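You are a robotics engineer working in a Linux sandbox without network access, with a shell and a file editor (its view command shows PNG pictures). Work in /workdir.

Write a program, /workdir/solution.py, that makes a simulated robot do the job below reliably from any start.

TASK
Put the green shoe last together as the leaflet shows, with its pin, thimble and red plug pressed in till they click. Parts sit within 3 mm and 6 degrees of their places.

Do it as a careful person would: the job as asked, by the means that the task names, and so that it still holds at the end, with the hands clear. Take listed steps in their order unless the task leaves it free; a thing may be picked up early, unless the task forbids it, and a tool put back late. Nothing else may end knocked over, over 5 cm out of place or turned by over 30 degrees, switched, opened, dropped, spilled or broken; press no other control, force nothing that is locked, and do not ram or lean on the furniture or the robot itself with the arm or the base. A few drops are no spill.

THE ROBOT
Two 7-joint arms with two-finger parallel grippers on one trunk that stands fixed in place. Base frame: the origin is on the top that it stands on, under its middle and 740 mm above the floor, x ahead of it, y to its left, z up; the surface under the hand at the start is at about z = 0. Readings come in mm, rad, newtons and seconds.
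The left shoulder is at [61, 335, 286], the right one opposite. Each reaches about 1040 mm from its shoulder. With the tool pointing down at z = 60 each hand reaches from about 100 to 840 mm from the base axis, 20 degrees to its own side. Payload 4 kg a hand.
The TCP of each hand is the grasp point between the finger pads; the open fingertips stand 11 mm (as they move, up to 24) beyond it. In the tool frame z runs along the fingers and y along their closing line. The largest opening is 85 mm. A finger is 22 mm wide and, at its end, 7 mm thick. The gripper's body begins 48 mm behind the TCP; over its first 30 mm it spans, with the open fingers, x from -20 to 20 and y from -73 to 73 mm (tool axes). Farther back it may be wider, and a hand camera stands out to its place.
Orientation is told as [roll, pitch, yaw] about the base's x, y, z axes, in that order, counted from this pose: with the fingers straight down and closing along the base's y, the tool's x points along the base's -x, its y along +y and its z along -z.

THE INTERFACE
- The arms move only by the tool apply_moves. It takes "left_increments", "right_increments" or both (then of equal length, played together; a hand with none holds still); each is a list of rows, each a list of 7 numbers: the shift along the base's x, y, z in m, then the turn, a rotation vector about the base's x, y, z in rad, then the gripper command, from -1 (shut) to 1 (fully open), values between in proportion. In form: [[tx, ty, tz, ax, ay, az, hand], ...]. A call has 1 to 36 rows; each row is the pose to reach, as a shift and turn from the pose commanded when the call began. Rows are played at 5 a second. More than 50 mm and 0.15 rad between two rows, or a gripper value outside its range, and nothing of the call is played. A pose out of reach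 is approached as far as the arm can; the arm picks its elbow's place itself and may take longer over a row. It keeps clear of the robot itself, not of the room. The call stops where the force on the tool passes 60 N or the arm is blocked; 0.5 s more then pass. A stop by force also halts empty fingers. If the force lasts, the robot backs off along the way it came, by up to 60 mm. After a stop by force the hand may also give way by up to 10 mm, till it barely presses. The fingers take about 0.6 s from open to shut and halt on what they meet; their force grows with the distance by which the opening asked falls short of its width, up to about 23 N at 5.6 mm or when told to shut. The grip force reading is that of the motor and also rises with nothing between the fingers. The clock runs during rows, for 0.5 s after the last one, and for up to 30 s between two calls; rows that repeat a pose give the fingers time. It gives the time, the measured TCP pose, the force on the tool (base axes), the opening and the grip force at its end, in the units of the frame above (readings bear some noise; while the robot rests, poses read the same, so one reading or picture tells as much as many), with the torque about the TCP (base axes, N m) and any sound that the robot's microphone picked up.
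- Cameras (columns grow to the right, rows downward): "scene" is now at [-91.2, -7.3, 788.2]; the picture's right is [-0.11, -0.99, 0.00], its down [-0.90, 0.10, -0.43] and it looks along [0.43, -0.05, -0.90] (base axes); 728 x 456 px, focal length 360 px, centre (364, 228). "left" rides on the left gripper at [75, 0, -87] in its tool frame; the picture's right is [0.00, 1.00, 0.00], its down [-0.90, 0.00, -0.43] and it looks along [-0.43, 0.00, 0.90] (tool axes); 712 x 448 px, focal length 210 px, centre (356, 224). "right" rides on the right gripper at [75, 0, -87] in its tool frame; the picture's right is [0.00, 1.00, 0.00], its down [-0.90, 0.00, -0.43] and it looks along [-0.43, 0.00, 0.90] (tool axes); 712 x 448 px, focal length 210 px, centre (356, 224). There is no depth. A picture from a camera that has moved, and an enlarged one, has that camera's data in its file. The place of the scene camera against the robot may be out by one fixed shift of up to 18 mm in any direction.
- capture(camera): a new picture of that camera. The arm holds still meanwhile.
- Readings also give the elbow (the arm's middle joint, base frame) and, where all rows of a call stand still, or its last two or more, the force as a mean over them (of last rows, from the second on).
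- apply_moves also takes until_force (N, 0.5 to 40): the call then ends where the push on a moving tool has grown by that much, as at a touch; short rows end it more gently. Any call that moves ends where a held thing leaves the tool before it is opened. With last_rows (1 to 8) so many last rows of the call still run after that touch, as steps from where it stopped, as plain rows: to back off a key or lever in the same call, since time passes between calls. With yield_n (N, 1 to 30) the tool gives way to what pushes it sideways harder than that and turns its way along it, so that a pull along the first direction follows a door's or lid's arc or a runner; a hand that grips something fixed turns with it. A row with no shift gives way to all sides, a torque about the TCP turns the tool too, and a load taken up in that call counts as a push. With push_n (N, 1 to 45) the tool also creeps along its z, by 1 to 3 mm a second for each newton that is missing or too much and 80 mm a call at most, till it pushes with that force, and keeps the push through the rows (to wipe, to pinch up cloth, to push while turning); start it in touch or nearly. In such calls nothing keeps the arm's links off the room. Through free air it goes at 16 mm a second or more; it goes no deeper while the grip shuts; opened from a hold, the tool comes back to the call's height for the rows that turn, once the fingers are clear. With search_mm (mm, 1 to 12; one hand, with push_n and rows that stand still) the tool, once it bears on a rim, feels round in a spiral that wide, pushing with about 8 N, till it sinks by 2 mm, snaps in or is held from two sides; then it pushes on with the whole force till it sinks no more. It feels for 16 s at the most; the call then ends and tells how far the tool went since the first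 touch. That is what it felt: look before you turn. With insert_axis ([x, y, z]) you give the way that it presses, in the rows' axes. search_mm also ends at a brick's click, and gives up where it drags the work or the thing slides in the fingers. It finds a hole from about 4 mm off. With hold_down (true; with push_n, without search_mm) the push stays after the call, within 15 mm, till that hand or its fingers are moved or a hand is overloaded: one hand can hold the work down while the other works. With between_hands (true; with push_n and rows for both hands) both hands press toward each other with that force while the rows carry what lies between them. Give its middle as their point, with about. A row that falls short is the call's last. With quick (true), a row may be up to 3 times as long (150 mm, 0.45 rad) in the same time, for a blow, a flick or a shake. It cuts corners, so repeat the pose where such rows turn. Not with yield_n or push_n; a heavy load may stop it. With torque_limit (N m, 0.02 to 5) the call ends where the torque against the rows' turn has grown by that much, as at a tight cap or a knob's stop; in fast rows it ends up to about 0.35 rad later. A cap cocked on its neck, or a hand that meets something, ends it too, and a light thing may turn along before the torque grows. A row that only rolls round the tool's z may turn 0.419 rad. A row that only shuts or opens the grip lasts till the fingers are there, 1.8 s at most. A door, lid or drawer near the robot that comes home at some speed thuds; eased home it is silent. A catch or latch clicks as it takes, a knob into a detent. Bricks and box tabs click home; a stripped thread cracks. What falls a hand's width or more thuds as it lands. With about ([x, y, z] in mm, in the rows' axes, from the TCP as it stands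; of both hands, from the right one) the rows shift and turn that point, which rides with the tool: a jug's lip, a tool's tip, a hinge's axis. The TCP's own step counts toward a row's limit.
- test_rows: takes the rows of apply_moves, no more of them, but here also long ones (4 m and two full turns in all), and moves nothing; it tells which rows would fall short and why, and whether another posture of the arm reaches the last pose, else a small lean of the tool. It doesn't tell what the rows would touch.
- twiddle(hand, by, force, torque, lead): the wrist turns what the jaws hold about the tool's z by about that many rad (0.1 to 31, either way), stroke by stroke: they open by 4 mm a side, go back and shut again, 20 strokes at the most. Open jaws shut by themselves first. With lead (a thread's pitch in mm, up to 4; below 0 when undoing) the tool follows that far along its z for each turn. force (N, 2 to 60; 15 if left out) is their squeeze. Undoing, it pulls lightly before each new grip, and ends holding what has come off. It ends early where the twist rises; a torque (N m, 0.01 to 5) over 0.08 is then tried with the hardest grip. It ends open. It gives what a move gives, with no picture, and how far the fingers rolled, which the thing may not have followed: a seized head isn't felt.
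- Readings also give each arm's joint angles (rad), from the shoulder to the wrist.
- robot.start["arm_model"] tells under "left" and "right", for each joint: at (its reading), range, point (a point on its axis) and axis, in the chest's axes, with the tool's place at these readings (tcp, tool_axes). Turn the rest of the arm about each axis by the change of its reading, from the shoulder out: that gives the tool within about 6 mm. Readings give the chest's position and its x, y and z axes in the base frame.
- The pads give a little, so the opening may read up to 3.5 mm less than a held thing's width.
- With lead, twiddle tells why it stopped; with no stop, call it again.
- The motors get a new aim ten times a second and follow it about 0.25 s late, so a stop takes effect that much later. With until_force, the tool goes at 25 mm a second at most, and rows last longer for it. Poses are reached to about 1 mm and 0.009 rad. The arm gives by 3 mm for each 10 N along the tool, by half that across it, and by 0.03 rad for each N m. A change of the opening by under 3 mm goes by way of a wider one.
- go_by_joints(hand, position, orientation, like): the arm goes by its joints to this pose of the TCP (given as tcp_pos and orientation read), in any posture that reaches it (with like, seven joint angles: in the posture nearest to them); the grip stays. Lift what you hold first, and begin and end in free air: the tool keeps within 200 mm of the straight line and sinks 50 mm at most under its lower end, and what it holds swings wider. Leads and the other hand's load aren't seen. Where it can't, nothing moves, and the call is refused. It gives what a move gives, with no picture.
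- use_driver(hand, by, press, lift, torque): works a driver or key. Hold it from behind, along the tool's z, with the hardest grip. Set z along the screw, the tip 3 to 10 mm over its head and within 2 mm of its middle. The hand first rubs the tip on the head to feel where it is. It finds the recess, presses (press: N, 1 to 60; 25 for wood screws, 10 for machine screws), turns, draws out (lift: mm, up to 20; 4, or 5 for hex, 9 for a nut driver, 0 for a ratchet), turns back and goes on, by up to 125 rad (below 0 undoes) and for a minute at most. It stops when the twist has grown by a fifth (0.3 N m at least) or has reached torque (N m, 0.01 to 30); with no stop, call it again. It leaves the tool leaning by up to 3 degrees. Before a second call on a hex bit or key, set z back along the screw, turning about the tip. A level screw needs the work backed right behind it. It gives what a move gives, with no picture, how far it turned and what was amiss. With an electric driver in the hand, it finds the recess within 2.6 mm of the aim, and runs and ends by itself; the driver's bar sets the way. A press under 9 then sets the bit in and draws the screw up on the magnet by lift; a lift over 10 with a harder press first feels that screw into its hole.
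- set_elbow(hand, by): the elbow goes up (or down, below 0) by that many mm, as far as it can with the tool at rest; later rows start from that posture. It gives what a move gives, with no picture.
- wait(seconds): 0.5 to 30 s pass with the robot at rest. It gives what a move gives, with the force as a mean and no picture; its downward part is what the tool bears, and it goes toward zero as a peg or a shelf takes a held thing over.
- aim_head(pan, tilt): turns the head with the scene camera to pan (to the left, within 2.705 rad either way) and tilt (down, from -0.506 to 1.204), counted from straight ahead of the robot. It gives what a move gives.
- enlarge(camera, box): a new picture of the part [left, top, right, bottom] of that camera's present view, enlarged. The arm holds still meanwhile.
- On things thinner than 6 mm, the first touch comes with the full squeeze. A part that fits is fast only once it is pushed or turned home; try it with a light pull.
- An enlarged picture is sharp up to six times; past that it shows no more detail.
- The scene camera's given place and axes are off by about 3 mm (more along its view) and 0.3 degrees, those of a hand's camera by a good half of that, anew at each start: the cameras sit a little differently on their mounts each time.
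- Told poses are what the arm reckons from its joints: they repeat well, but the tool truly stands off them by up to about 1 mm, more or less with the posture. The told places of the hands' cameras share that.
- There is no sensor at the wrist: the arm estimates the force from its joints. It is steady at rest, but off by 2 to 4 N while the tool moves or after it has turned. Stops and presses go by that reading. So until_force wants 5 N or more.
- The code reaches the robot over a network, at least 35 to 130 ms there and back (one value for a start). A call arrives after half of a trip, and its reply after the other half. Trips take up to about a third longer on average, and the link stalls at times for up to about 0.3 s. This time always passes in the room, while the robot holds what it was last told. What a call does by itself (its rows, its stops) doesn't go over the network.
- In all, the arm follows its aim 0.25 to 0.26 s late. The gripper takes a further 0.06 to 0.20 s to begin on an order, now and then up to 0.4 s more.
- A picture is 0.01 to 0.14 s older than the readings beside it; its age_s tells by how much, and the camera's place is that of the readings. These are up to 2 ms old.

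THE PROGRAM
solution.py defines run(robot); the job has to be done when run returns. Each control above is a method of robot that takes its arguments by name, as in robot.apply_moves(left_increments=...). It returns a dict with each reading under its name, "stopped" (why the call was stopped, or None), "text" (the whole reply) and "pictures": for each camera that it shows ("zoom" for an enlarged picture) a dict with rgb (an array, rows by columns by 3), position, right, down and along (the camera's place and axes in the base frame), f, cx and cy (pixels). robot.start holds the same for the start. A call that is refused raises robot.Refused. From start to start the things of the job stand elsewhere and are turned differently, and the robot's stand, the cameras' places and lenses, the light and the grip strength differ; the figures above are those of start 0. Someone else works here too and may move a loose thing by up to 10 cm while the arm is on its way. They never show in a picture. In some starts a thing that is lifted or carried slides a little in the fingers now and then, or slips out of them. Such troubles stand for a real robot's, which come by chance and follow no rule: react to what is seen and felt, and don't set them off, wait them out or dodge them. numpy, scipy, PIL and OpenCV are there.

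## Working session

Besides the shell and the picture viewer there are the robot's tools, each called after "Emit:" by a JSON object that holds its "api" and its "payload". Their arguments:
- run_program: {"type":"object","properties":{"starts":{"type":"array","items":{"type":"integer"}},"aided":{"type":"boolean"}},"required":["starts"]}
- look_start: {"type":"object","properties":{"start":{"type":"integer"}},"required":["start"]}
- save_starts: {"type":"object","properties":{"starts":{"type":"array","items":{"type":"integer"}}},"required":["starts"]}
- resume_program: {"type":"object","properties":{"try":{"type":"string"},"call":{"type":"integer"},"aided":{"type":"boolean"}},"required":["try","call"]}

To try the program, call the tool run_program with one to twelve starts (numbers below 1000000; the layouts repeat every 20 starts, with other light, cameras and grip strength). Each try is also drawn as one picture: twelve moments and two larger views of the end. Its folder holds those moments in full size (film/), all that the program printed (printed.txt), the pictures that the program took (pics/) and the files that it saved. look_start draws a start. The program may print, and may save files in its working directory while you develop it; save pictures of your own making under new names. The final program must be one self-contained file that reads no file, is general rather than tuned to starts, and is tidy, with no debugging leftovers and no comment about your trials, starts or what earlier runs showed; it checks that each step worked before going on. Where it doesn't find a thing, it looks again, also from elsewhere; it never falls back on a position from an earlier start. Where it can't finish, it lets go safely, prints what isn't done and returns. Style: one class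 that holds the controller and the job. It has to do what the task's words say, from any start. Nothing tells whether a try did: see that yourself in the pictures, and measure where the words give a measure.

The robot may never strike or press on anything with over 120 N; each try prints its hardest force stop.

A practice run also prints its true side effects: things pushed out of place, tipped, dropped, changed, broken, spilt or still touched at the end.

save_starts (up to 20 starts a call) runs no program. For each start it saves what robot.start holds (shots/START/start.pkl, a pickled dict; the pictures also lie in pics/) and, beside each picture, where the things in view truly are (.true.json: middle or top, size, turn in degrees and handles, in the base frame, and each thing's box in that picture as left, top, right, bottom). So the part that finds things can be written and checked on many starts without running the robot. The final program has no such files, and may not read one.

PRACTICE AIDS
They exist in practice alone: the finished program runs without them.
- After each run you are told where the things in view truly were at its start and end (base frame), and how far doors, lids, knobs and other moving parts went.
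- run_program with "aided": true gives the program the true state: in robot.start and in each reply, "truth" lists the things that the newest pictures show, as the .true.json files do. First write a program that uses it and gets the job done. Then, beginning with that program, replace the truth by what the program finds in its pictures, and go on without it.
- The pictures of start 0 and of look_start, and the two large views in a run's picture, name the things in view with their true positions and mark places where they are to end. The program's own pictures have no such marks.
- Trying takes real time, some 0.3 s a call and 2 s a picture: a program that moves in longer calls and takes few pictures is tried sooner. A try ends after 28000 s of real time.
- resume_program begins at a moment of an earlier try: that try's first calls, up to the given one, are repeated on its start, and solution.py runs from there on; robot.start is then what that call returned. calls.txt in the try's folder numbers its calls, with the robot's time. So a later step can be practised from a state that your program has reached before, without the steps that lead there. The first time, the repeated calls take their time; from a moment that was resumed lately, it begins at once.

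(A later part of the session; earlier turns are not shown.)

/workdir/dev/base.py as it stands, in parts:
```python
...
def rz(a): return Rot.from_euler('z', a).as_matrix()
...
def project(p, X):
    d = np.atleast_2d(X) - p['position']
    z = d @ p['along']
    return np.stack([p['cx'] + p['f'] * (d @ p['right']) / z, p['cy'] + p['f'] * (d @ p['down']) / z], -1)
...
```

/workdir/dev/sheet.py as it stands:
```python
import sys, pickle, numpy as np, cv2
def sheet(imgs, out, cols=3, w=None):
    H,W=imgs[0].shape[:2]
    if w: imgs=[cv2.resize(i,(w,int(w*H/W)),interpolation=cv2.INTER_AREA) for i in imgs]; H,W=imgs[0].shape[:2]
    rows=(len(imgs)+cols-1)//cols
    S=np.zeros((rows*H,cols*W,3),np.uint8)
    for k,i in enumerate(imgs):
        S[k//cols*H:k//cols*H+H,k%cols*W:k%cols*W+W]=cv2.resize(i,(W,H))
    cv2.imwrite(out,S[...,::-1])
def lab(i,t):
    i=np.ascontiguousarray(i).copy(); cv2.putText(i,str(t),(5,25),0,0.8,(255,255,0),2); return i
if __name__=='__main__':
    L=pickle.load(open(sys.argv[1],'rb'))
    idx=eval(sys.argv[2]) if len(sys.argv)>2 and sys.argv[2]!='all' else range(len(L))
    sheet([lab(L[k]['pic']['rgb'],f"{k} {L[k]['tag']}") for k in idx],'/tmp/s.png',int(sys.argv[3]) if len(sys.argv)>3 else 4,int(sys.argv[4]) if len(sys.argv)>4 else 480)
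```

Emit:
{"api": "run_program", "payload": {"starts": [15,18], "aided": true}}

```text
start 15: the program ran to its end; ended at 128 s after 176 calls; force stops 0; side effects: none; picture: runs/004_start15/film.png
truly, at the start (base frame, mm): last forepart middle [291.0, -70.0, 23.0], turned -138.0 degrees; last heel part middle [376.0, 112.0, 39.0], turned -35.0 degrees; instep block middle [237.0, 247.0, 21.0], turned -25.0 degrees; lock pin middle [433.0, -138.0, 17.0], turned -152.0 degrees; steel thimble middle [461.0, -233.0, 16.0], turned -160.0 degrees; size plug middle [281.0, -226.0, 7.0], turned 82.0 degrees; fittings holder middle [376.0, -320.0, 8.0], turned -90.0 degrees; leaflet middle [623.0, -80.0, 133.0], turned -90.0 degrees; parts bin middle [601.0, -525.0, 63.0], turned -94.0 degrees
truly, at the end (base frame, mm): last forepart middle [291.0, -70.0, 23.0], turned -138.0 degrees; last heel part middle [376.0, 112.0, 39.0], turned -35.0 degrees; instep block middle [237.0, 247.0, 21.0], turned -25.0 degrees; lock pin middle [433.0, -138.0, 17.0], turned -152.0 degrees; steel thimble middle [461.0, -233.0, 16.0], turned -160.0 degrees; size plug middle [281.0, -226.0, 7.0], turned 82.0 degrees; fittings holder middle [376.0, -320.0, 8.0], turned -90.0 degrees; parts bin middle [601.0, -525.0, 63.0], turned -94.0 degrees
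 t 7.9 pos [380.2, 429.9, 339.9] ori [0.003, 0.002, -2.853] F [0.0, 2.3, 7.3] w 85.3 g 0.1 stop None
[-0.199, 0.058, 0.119, 1.693, -0.01, 1.389, 0.031] [84.0, 340.1, 705.9]
 t 16.1 pos [379.9, -429.9, 339.5] ori [-0.003, 0.0, 2.85] F [-2.1, 0.8, -0.7] w 85.3 g 0.1 stop None
[-0.852, 0.093, -0.595, 1.676, 0.049, 1.389, -0.042] [77.9, -361.0, 705.0]
[1.168, 0.412, 0.4, 1.957, -0.316, 0.937, -2.162] [132.0, 174.9, 669.9]
[-0.682, 0.948, -1.576, 2.138, 1.105, 1.115, 1.468] [315.0, -551.9, 536.1]

start 18: the program ran to its end; ended at 139 s after 172 calls; force stops 0; side effects: none; picture: runs/004_start18/film.png
truly, at the start (base frame, mm): last forepart middle [337.0, -93.0, 23.0], turned 47.0 degrees; last heel part middle [282.0, 84.0, 39.0], turned 13.0 degrees; instep block middle [425.0, 68.0, 21.0], turned 3.0 degrees; lock pin middle [451.0, -142.0, 17.0], turned -29.0 degrees; steel thimble middle [181.0, -191.0, 16.0], turned 8.0 degrees; size plug middle [210.0, -235.0, 7.0], turned 72.0 degrees; leaflet middle [623.0, -80.0, 133.0], turned -90.0 degrees; fittings holder middle [376.0, -320.0, 8.0], turned -90.0 degrees; parts bin middle [601.0, -525.0, 63.0], turned -94.0 degrees
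truly, at the end (base frame, mm): last forepart middle [337.0, -93.0, 23.0], turned 47.0 degrees; last heel part middle [282.0, 84.0, 39.0], turned 13.0 degrees; instep block middle [425.0, 68.0, 21.0], turned 3.0 degrees; lock pin middle [451.0, -142.0, 17.0], turned -29.0 degrees; steel thimble middle [181.0, -191.0, 16.0], turned 8.0 degrees; size plug middle [210.0, -235.0, 7.0], turned 72.0 degrees; fittings holder middle [376.0, -320.0, 8.0], turned -90.0 degrees; parts bin middle [601.0, -525.0, 63.0], turned -94.0 degrees
 t 8.1 pos [379.8, 429.7, 340.2] ori [-0.001, 0.0, -2.848] F [2.0, -1.7, -1.0] w 85.2 g 0.2 stop None
[-0.147, 0.058, 0.169, 1.693, -0.009, 1.391, 0.024] [84.0, 339.0, 705.9]
 t 15.9 pos [379.2, -430.3, 339.8] ori [0.0, 0.0, 2.847] F [2.2, 1.3, -0.3] w 85.2 g 0.1 stop None
[-0.86, 0.091, -0.602, 1.677, 0.051, 1.389, -0.045] [77.0, -359.9, 704.9]
[1.21, 0.911, 0.883, 1.19, -0.71, 1.477, -2.053] [185.9, 18.9, 539.9]
[0.108, 1.18, -1.461, 1.511, 1.068, 1.585, 1.707] [445.8, -300.0, 451.9]
```

```bash
cd /workdir; cat > /tmp/q.py <<'EOF'
import pickle, numpy as np, cv2, json, sys, collections
sys.path.insert(0,'dev')
from sheet import *
D=[]
for r in ('004_start15','004_start18'):
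    L=pickle.load(open(f'runs/{r}/log.pkl','rb'))
    for k,e in enumerate(L):
        e['run']=r; e['k']=k
        if e['tag']!='wide': D.append(e)
print(collections.Counter((e['tag'],e['run'],e['hand']) for e in D))
pickle.dump(D,open('dev/views.pkl','wb'))
for tag,o in (('last forepart','a'),('last heel part','b'),('instep block','c')):
    I=[(i,e) for i,e in enumerate(D) if e['tag']==tag]
    sheet([lab(e['pic']['rgb'][:,100:628],i) for i,e in I],f'/tmp/{o}.png',9,200)
EOF
python3 /tmp/q.py
```

```text
Counter({('last heel part', '004_start15', 'left'): 14, ('instep block', '004_start18', 'right'): 14, ('last heel part', '004_start15', 'right'): 13, ('last forepart', '004_start15', 'right'): 13, ('last forepart', '004_start18', 'right'): 13, ('last heel part', '004_start18', 'left'): 12, ('last heel part', '004_start18', 'right'): 11, ('last forepart', '004_start15', 'left'): 10, ('instep block', '004_start15', 'left'): 8, ('last forepart', '004_start18', 'left'): 8, ('instep block', '004_start18', 'left'): 5, ('instep block', '004_start15', 'right'): 4, ('lock pin', '004_start15', 'right'): 4, ('lock pin', '004_start15', 'left'): 3, ('size plug', '004_start15', 'right'): 3, ('lock pin', '004_start18', 'right'): 3, ('steel thimble', '004_start18', 'left'): 2, ('steel thimble', '004_start15', 'left'): 1, ('steel thimble', '004_start15', 'right'): 1, ('size plug', '004_start18', 'left'): 1, ('lock pin', '004_start18', 'left'): 1})
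```

View /tmp/a.png

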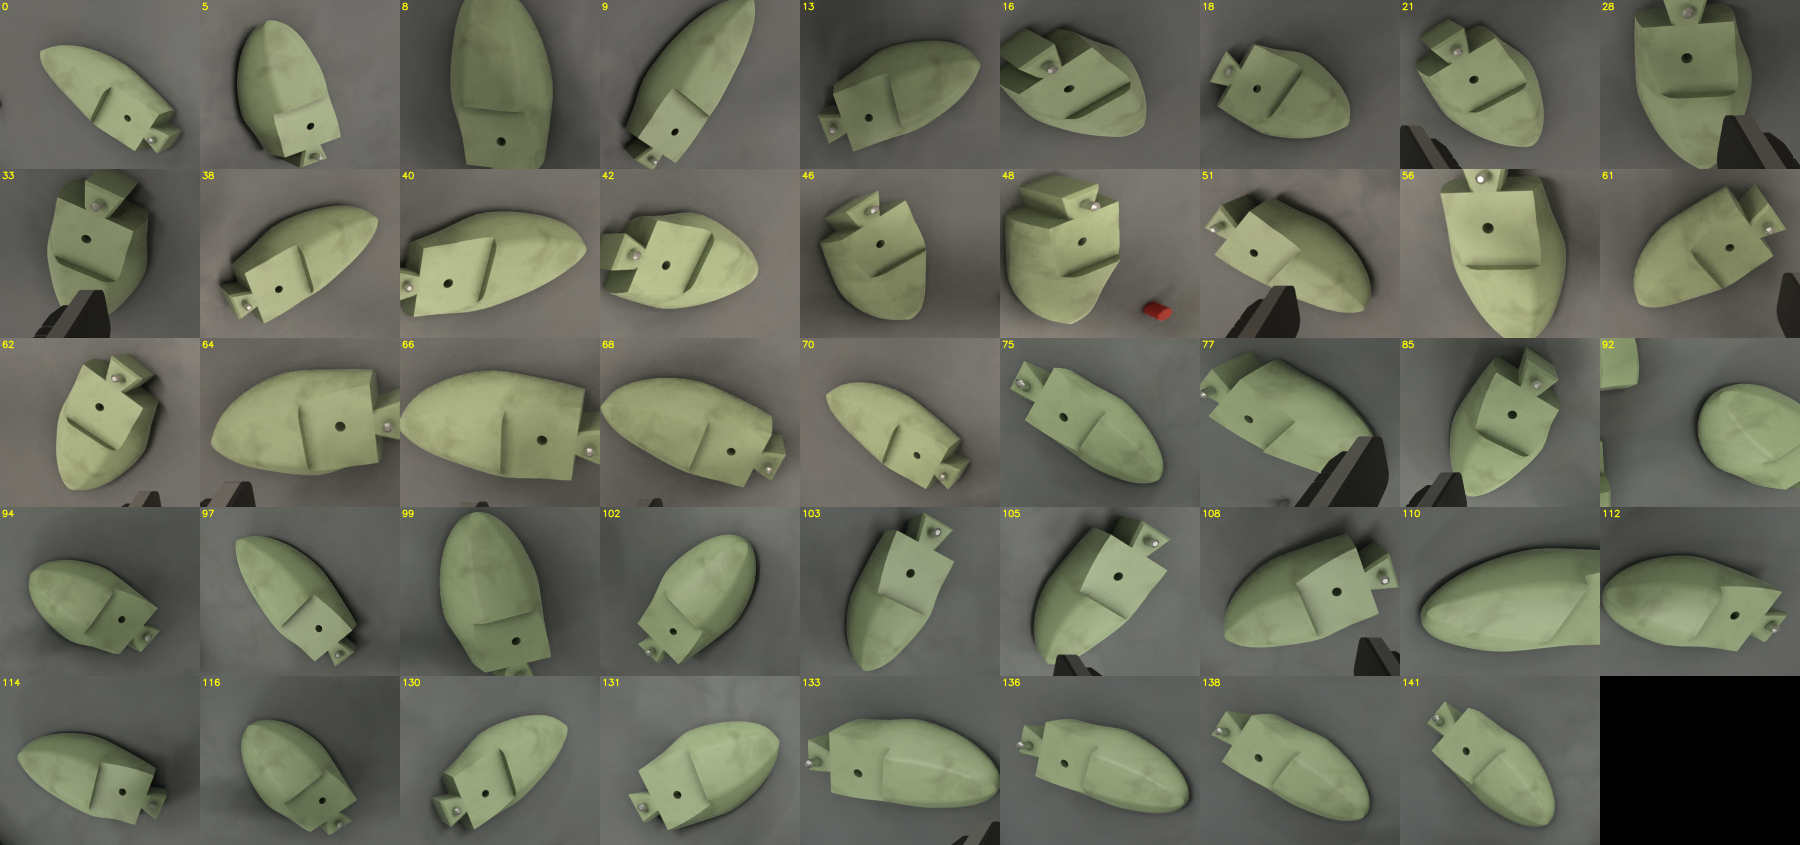

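```bash
cd /workdir/dev; cat > cal0.py <<'EOF'
import pickle, numpy as np, cv2
from base import *
from scipy.optimize import least_squares
from scipy import ndimage as ndi
D=pickle.load(open('views.pkl','rb'))
def green(rgb):
    f=cv2.GaussianBlur(rgb.astype('f4'),(0,0),1.0)
    return (f[...,1]-f[...,2])/(f[...,1]+f[...,2]+10)
def holes(e):
    rgb=e['pic']['rgb']; g=green(rgb)>0.09
    v=cv2.GaussianBlur(rgb[...,1].astype('f4'),(0,0),1.0)
    ref=np.percentile(v[g],80)
    dark=v<0.5*ref
    filled=ndi.binary_fill_holes(g&~dark)
    lb,n=ndi.label(filled&dark); out=[]
    for k in range(1,n+1):
        m=(lb==k).astype('u1')
        if m.sum()<60: continue
        c=max(cv2.findContours(m,0,1)[0],key=len)
        (x,y),(a,b),_=cv2.fitEllipse(c)
        if abs(np.pi*(a+1)*(b+1)/4/m.sum()-1)<0.06 and min(a,b)/max(a,b)>0.3: out.append((x+.5,y+.5,a,b))
    return out
def objT(t):
    R=rz(np.radians(t['yaw'])); c=np.array([*t['centre'][:2],0.0]); return R,c
def corr(e,c):
    p=dict(e['pic']); R=e['pose'][1]; Q=Rot.from_rotvec(R@c[3:6]).as_matrix()
    p['position']=p['position']+R@c[:3]
    for k in ('right','down','along'): p[k]=Q@p[k]
    return p
if __name__=='__main__':
    G={'last forepart':[-30,3,35],'last heel part':[-25,0,77]}
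    obs=[]
    for i,e in enumerate(D):
        if e['tag'] in G:
            R,c=objT(e['truth']); X=R@G[e['tag']]+c; uv=project(e['pic'],X)[0]
            H=holes(e)
            if not H: continue
            h=min(H,key=lambda h:np.hypot(h[0]-uv[0],h[1]-uv[1]))
            s=e['pic']['f']/np.linalg.norm(X-e['pic']['position'])
            if np.hypot(h[0]-uv[0],h[1]-uv[1])/s<14: obs.append((i,h))
    cams=sorted({(D[i]['run'],D[i]['hand']) for i,_ in obs}); pts=sorted({(D[i]['run'],D[i]['hand'],D[i]['tag']) for i,_ in obs})
    x0=np.zeros(6*len(cams)).tolist()
    for r,h,t in pts:
        e=[D[i] for i,_ in obs if D[i]['run']==r and D[i]['tag']==t][0]; R,c=objT(e['truth']); x0+=list(R@G[t]+c)
    def res(x):
        o=[]
        for i,h in obs:
            e=D[i]; k=cams.index((e['run'],e['hand'])); j=pts.index((e['run'],e['hand'],e['tag']))
            p=corr(e,x[6*k:6*k+6]); X=x[6*len(cams)+3*j:][:3]
            o+=list((project(p,X)[0]-h[:2])*((X-p['position'])@p['along'])/p['f'])
        return np.r_[o,(x[:6*len(cams)].reshape(-1,6)/[1.7,1.7,1.7,.003,.003,.003]).ravel()*0.2]
    print(len(obs),np.sqrt(np.mean(res(np.array(x0))**2)))
    r=least_squares(res,x0,loss='soft_l1',f_scale=0.3,x_scale='jac'); x=r.x
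    print('med',np.median(abs(r.fun)), np.percentile(abs(r.fun),[75,90,98]))
    C={}
    for k,c in enumerate(cams): print(c,x[6*k:6*k+3].round(2),np.degrees(x[6*k+3:6*k+6]).round(2)); C[c]=x[6*k:6*k+6]
    for j,(r_,h,t) in enumerate(pts):
        e=[D[i] for i,_ in obs if D[i]['run']==r_ and D[i]['tag']==t][0]; R,c=objT(e['truth']); X=x[6*len(cams)+3*j:][:3]
        print(r_,h,t,X.round(2),(R.T@(X-c)).round(2))
    pickle.dump(C,open('cams0.pkl','wb'))
EOF
python3 cal0.py
```

```text
78 4.354852859647334
med 0.09016735737111402 [0.15502713 0.23631763 0.37967389]
('004_start15', 'left') [ 0.73  1.47 -0.3 ] [-0.22  0.07  0.08]
('004_start15', 'right') [ 0.01 -0.78  0.82] [ 0.06  0.11 -0.11]
('004_start18', 'left') [ 0.92  1.74 -0.07] [0.21 0.07 0.09]
('004_start18', 'right') [ 2.38 -0.45  0.32] [0.15 0.01 0.1 ]
004_start15 left last forepart [308.84 -46.56  37.24] [-28.94  -5.48  37.24]
004_start15 left last heel part [358.15 128.38  79.29] [-24.02   3.18  79.29]
004_start15 right last forepart [308.3  -46.19  35.22] [-28.79  -6.12  35.22]
004_start15 right last heel part [357.62 128.8   76.86] [-24.69   3.22  76.86]
004_start18 left last forepart [ 320.57 -117.27   37.1 ] [-28.95  -4.53  37.1 ]
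004_start18 left last heel part [255.56  81.6   79.15] [-26.31   3.61  79.15]
004_start18 right last forepart [ 321.83 -117.88   35.1 ] [-28.54  -5.87  35.1 ]
004_start18 right last heel part [257.06  81.27  77.09] [-24.91   2.95  77.09]
```

```bash
cd /workdir/dev; cat > hull.py <<'EOF'
from cal0 import *
from sheet import *
C=pickle.load(open('cams0.pkl','rb'))
def objcam(e):
    p=corr(e,C[(e['run'],e['hand'])]); p['position']=p['position']+[0,0,-1.1 if e['hand']=='left' else 1.0]
    R,c=objT(e['truth']); q=dict(p); q['position']=R.T@(p['position']-c)
    for k in ('right','down','along'): q[k]=R.T@p[k]
    return q
def rect(q,o,u,v,us,vs):
    U,V=np.meshgrid(us,vs); X=np.array(o)+U[...,None]*np.array(u)+V[...,None]*np.array(v)
    uv=project(q,X.reshape(-1,3)).reshape(*U.shape,2).astype('f4')-0.5
    return cv2.remap(q['rgb'],uv[...,0],uv[...,1],cv2.INTER_CUBIC)
if __name__=='__main__':
  for tag,sz in (('last forepart',(72,42,50)),('last heel part',(58,36,82)),('instep block',(42,31,46))):
    xs=np.arange(-sz[0],sz[0]+.1,.75); ys=np.arange(-sz[1],sz[1]+.1,.75); zs=np.arange(0,sz[2],.75)
    X=np.stack(np.meshgrid(xs,ys,zs,indexing='ij'),-1).reshape(-1,3).astype('f4'); out=np.zeros(len(X),'i2')
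    for e in D:
        if e['tag']!=tag: continue
        q=objcam(e); rgb=q['rgb']; bg=(green(rgb)<0.085)&(rgb[...,1]>48); bg=cv2.erode(bg.astype('u1'),np.ones((3,3)))>0
        uv=np.floor(project(q,X)).astype(int); ok=(uv[:,0]>=0)&(uv[:,0]<rgb.shape[1])&(uv[:,1]>=0)&(uv[:,1]<rgb.shape[0])
        out[ok]+=bg[uv[ok,1],uv[ok,0]]
    V=(out<3).reshape(len(xs),len(ys),len(zs))
    np.savez('hull_'+tag[-6:].replace(' ','')+'.npz',V=V,xs=xs,ys=ys,zs=zs)
    import matplotlib
EOF
sed -i '/import matplotlib/d' hull.py; python3 hull.py; ls *.npz; python3 -c "import matplotlib" ; cat > /tmp/q.py <<'EOF'
import numpy as np, cv2
S=np.full((1250,1800,3),255,'u1'); s=4; y0=0
for f,hh in (('hull_repart.npz',380),('hull_elpart.npz',420),('hull_block.npz',300)):
    d=np.load('/workdir/dev/'+f); V,xs,ys,zs=d['V'],d['xs'],d['ys'],d['zs']
    def put(M,a,b,ox,oy):
        im=cv2.applyColorMap(np.uint8(M.T[::-1]),cv2.COLORMAP_TURBO); im[M.T[::-1]==0]=255
        im=cv2.resize(im,None,fx=3,fy=3,interpolation=0)
        for t in range(-70,90,10):
            if a[0]<=t<=a[-1]: c=int((t-a[0])*s+1); cv2.line(im,(c,0),(c,999),(0,0,0),1); cv2.putText(im,str(t),(c+1,10),0,.35,(0,0,0))
            if b[0]<=t<=b[-1]: c=int((b[-1]-t)*s+1); cv2.line(im,(0,c),(999,c),(0,0,0),1); cv2.putText(im,str(t),(0,c-2),0,.35,(0,0,0))
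        S[oy:oy+im.shape[0],ox:ox+im.shape[1]]=im
    put((V*np.arange(1,len(zs)+1)).max(2)*255/len(zs),xs,ys,0,y0)
    put(V.sum(1)*255/len(ys),xs,zs,600,y0)
    put(V.sum(0)*255/len(xs),ys,zs,1220,y0)
    y0+=hh
cv2.imwrite('/tmp/s.png',S[:1080,:1600])
EOF
python3 /tmp/q.py
```

```text
hull_block.npz
hull_lpart.npz
hull_repart.npzTraceback (most recent call last):
  File "<string>", line 1, in <module>
    import matplotlib
ModuleNotFoundError: No module named 'matplotlib'
Traceback (most recent call last):
  File "/tmp/q.py", line 4, in <module>
    d=np.load('/workdir/dev/'+f); V,xs,ys,zs=d['V'],d['xs'],d['ys'],d['zs']
FileNotFoundError: [Errno 2] No such file or directory: '/workdir/dev/hull_elpart.npz'
```

View /tmp/s.png

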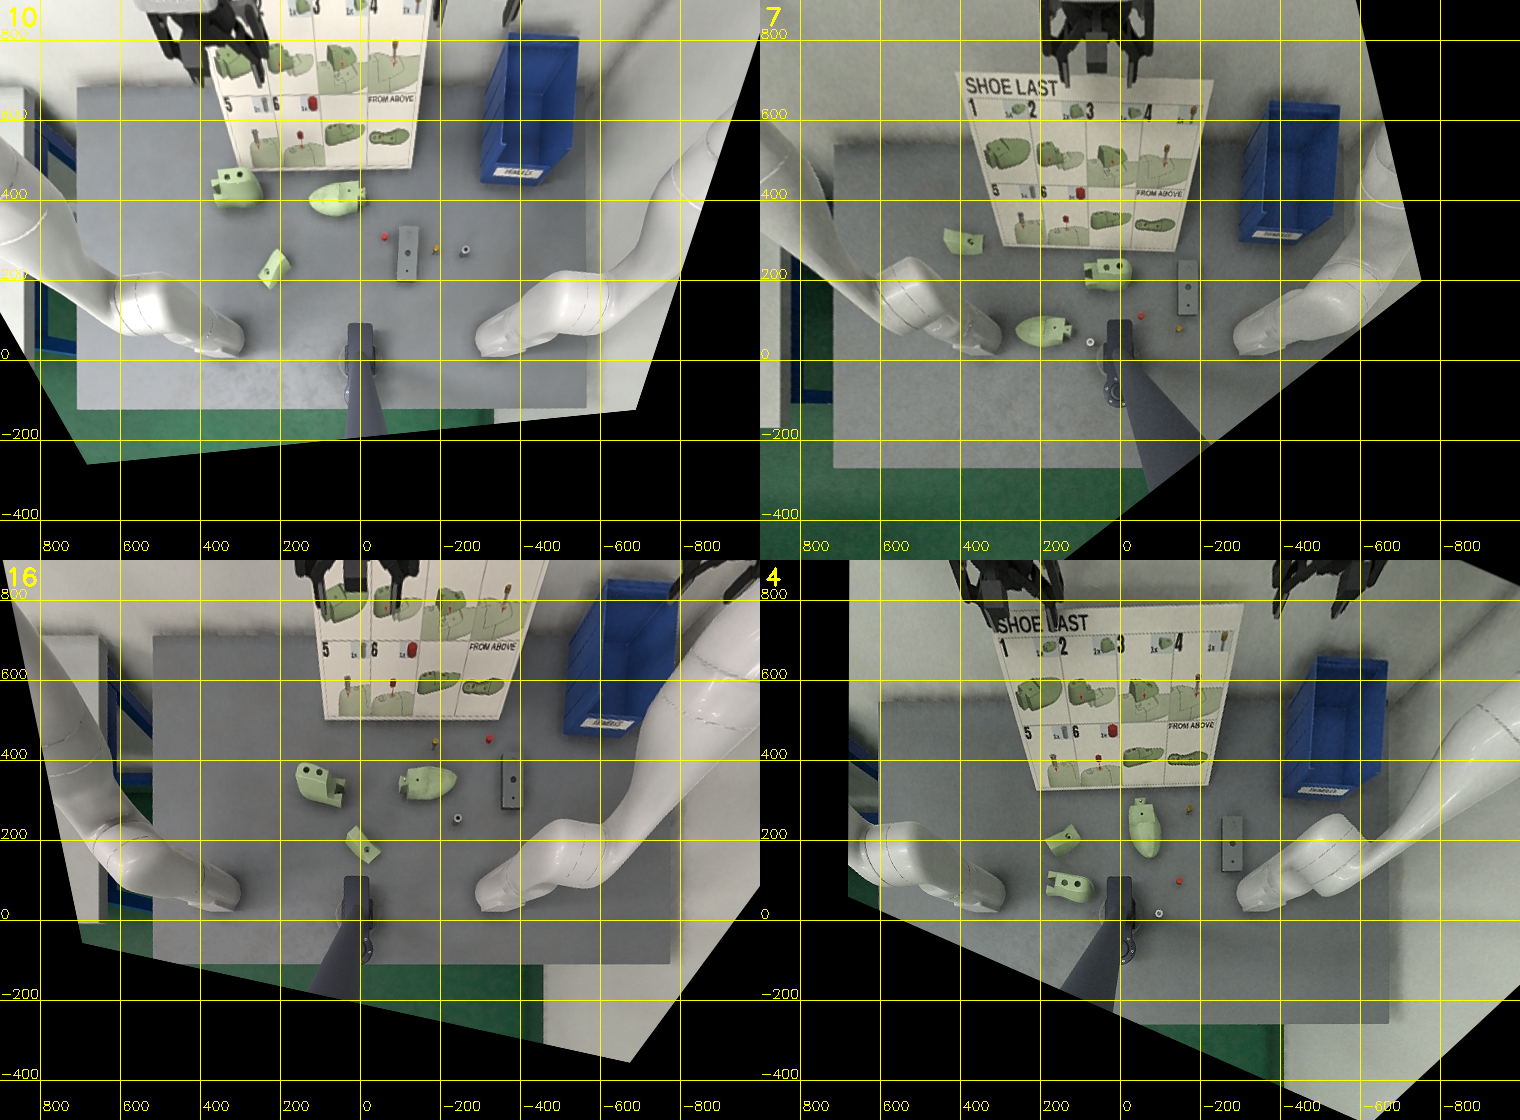

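```bash
cd /workdir/dev; sed -i 's/hull_elpart/hull_lpart/' /tmp/q.py; rm /tmp/s.png; python3 /tmp/q.py
```

```text
(no output)
```

View /tmp/s.png

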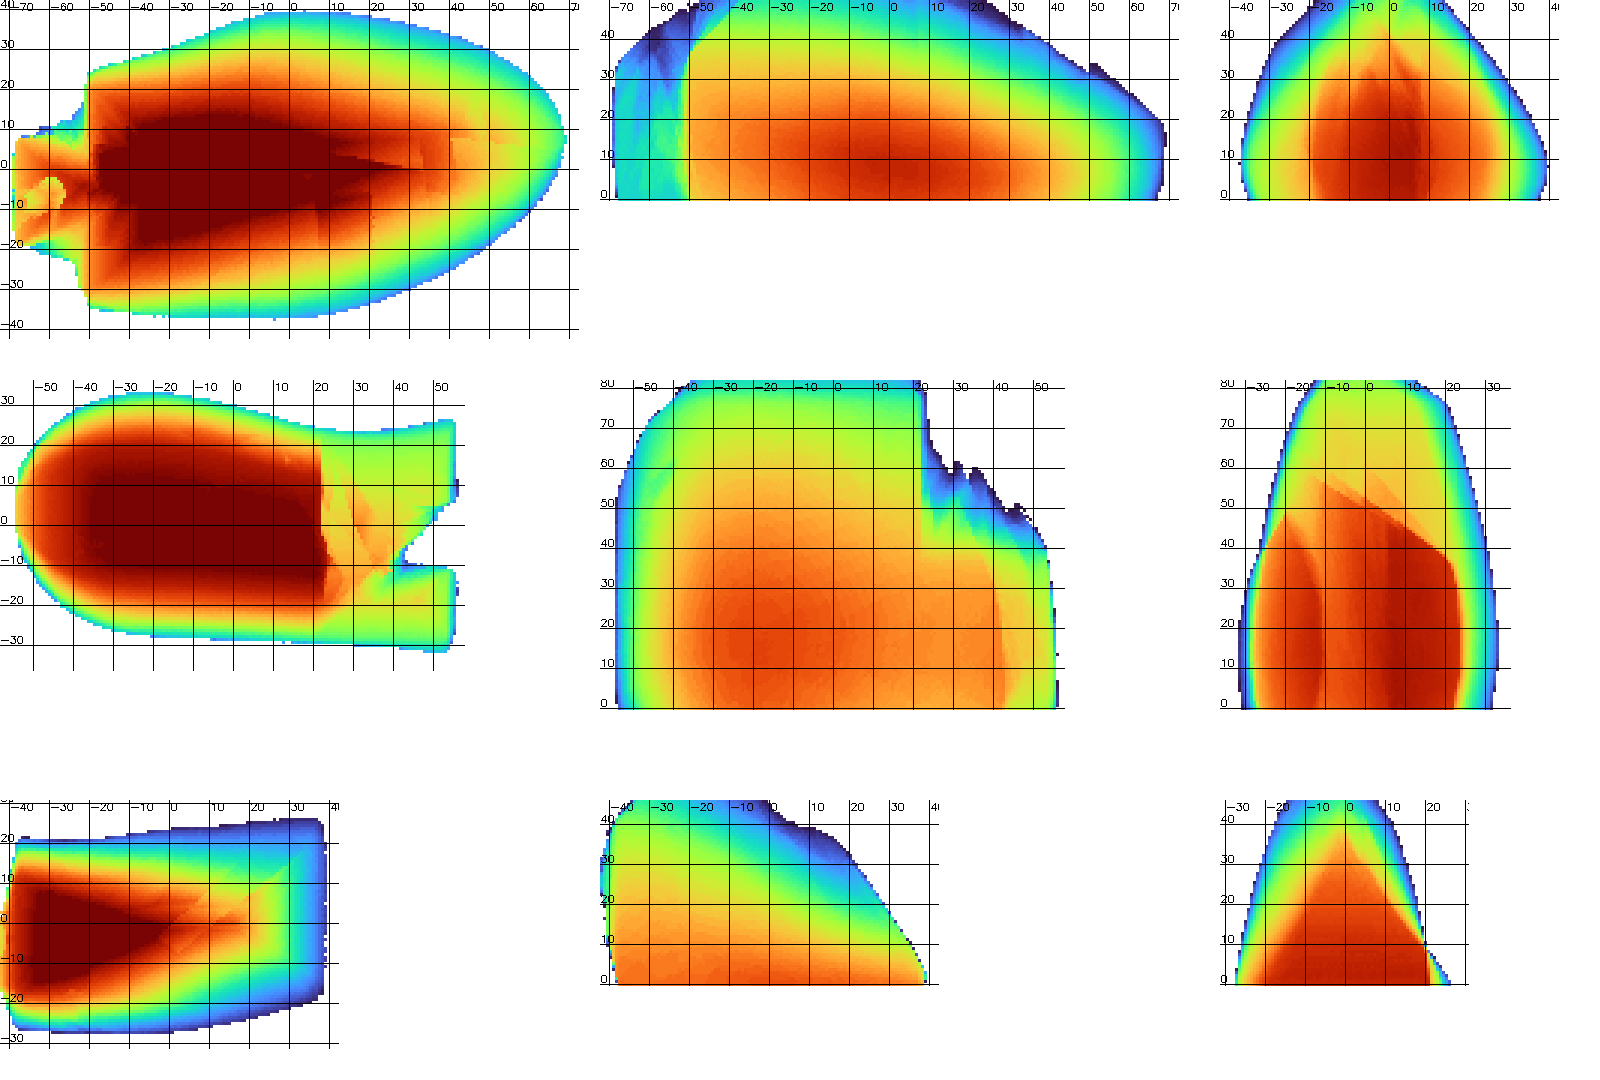

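```bash
cd /workdir/dev; cat > /tmp/q.py <<'EOF'
import sys; sys.path.insert(0,'/workdir/dev')
from hull import *
def grid(im,us,vs,st=10):
    im=im.copy(); o=im.copy()
    for t in range(-100,100,st):
        if us.min()<=t<=us.max(): c=int(np.argmin(abs(us-t))); cv2.line(o,(c,0),(c,2000),(255,255,0),1); cv2.putText(im,str(t),(c+1,12),0,.4,(255,255,255)); cv2.putText(o,str(t),(c+1,12),0,.4,(255,255,255))
        if vs.min()<=t<=vs.max(): c=int(np.argmin(abs(vs-t))); cv2.line(o,(0,c),(2000,c),(255,255,0),1); cv2.putText(im,str(t),(0,c-2),0,.4,(255,255,255)); cv2.putText(o,str(t),(0,c-2),0,.4,(255,255,255))
    return cv2.addWeighted(im,.7,o,.3,0)
def best(tag,X,dirs):
    out=[]
    for d in dirs:
        d=np.array(d,float); d/=np.linalg.norm(d); b=[]
        for i,e in enumerate(D):
            if e['tag']!=tag: continue
            q=objcam(e); v=q['position']-X; uv=project(q,X)[0]
            if 40<uv[0]<680 and 40<uv[1]<410: b.append((v@d/np.linalg.norm(v)-np.linalg.norm(v)/4000,i))
        out.append(max(b)[1])
    return out
if __name__=='__main__':
    ims=[]
    us=np.arange(-75,0,1/7); vs=np.arange(30,-40,-1/7)
    for i in best('last forepart',np.array([-55,-5,36]),[(0,0,1),(-1,0,1),(0,1,1)]):
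        q=objcam(D[i]); ims.append(lab(grid(rect(q,(0,0,36),(1,0,0),(0,1,0),us,vs),us,vs),f'  {i} {q["position"].round()}'))
    us=np.arange(-15,60,1/7); vs=np.arange(35,-35,-1/7)
    for i in best('last heel part',np.array([42,0,36]),[(0.2,0,1),(1,0,1),(0.3,-1,1)]):
        q=objcam(D[i]); ims.append(lab(grid(rect(q,(0,0,36),(1,0,0),(0,1,0),us,vs),us,vs),f'  {i} {q["position"].round()}'))
    sheet(ims,'/tmp/s.png',3)
EOF
cp /tmp/q.py rv.py; python3 rv.py
```

```text
(no output)
```

View /tmp/s.png

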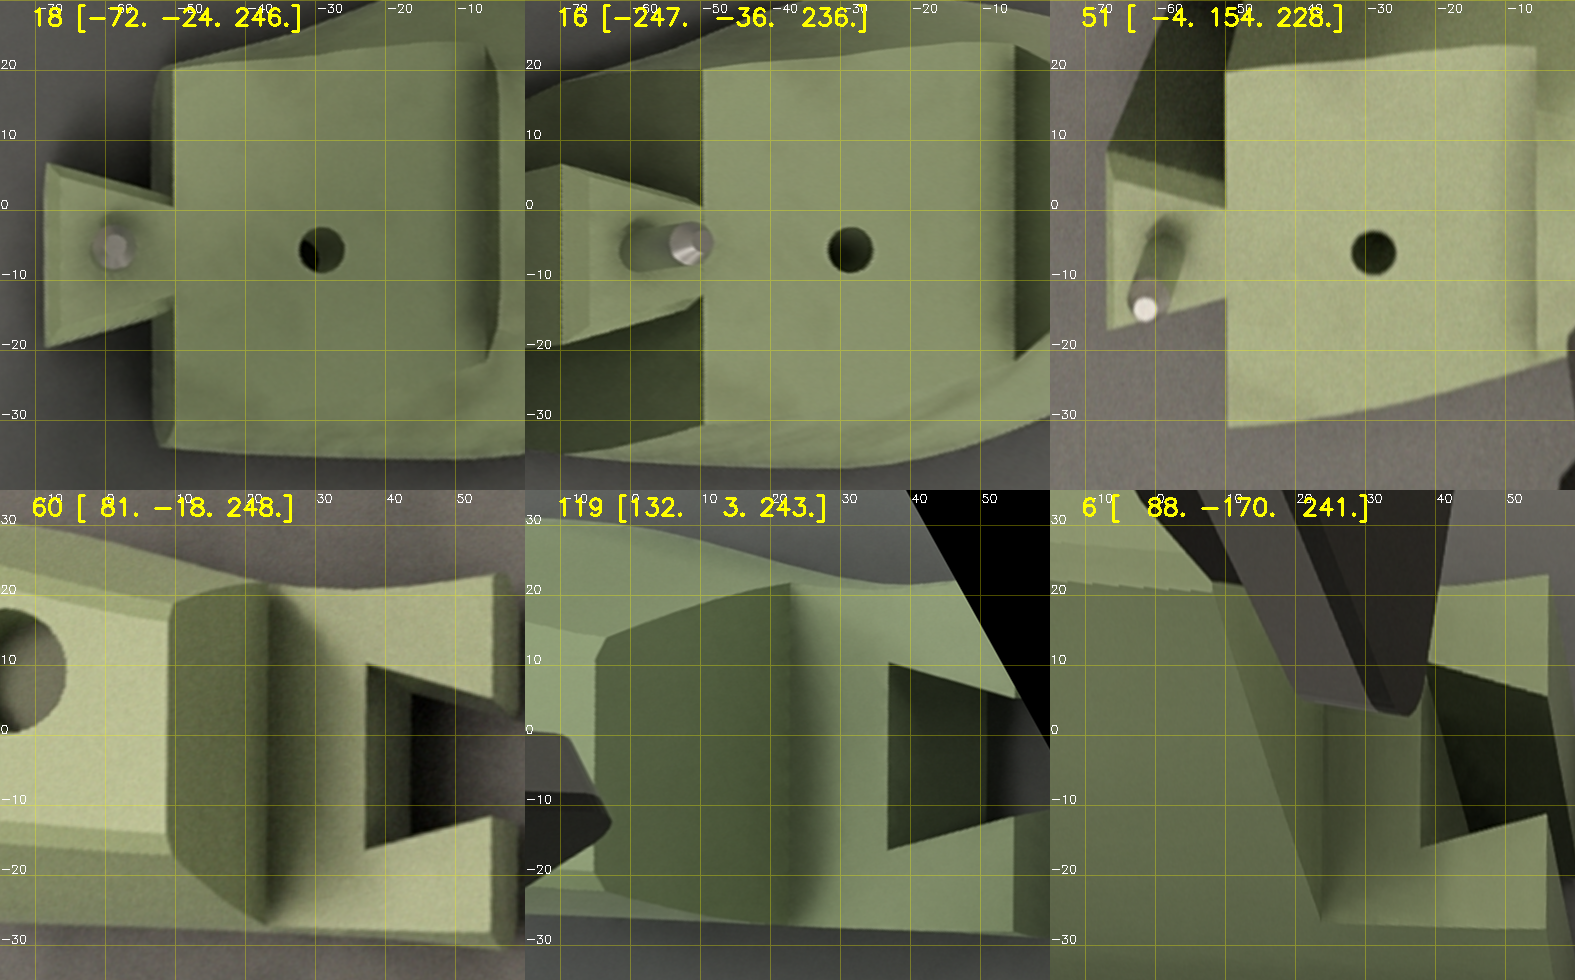

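```bash
cd /workdir/dev; cat > /tmp/q.py <<'EOF'
import sys; sys.path.insert(0,'/workdir/dev')
from rv import *
ims=[]
us=np.arange(-60,30,1/6); vs=np.arange(35,-35,-1/6)
for i in best('last heel part',np.array([-10,0,78]),[(0,0,1)]):
    q=objcam(D[i]); ims.append(lab(grid(rect(q,(0,0,78),(1,0,0),(0,1,0),us,vs),us,vs),f'  {i} {q["position"].round()}'))
us=np.arange(-45,45,1/6)
for i in best('instep block',np.array([0,0,20]),[(0,0,1)]):
    q=objcam(D[i]); ims.append(lab(grid(rect(q,(0,0,20),(1,0,0),(0,1,0),us,vs),us,vs),f'  {i} {q["position"].round()}'))
for i in best('instep block',np.array([0,0,20]),[(0,1,0.1),(0,-1,0.1)]):
    q=objcam(D[i]); vs=np.arange(55,-15,-1/6); ims.append(lab(grid(rect(q,(0,15*np.sign(q['position'][1])-3,0),(1,0,0),(0,0,1),us,vs),us,vs),f'  {i} {q["position"].round()}'))
for i in best('instep block',np.array([0,0,20]),[(-1,0,0.1),]):
    q=objcam(D[i]); ims.append(lab(grid(rect(q,(-38,0,0),(0,1,0),(0,0,1),us,vs),us,vs),f'  {i} {q["position"].round()}'))
sm=[]
for tag in ('lock pin','steel thimble','size plug'):
    for i in best(tag,np.array([0,0,15]),[(0,0,1),(0,1,0.1)]):
        q=objcam(D[i]); d=q['position']-[0,0,15]; d/=np.linalg.norm(d); u=np.cross([0,0,1],d); u/=np.linalg.norm(u); v=np.cross(d,u)
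        a=np.arange(-18,18,1/5); b=np.arange(21,-21,-1/5)
        sm.append(rect(q,(0,0,D[i]['truth']['centre'][2]),u,v,a,b))
ims.append(np.vstack([np.hstack(sm[0::2]),np.hstack(sm[1::2])]))
sheet(ims,'/tmp/s.png',3)
EOF
python3 /tmp/q.py
```

```text
(no output)
```

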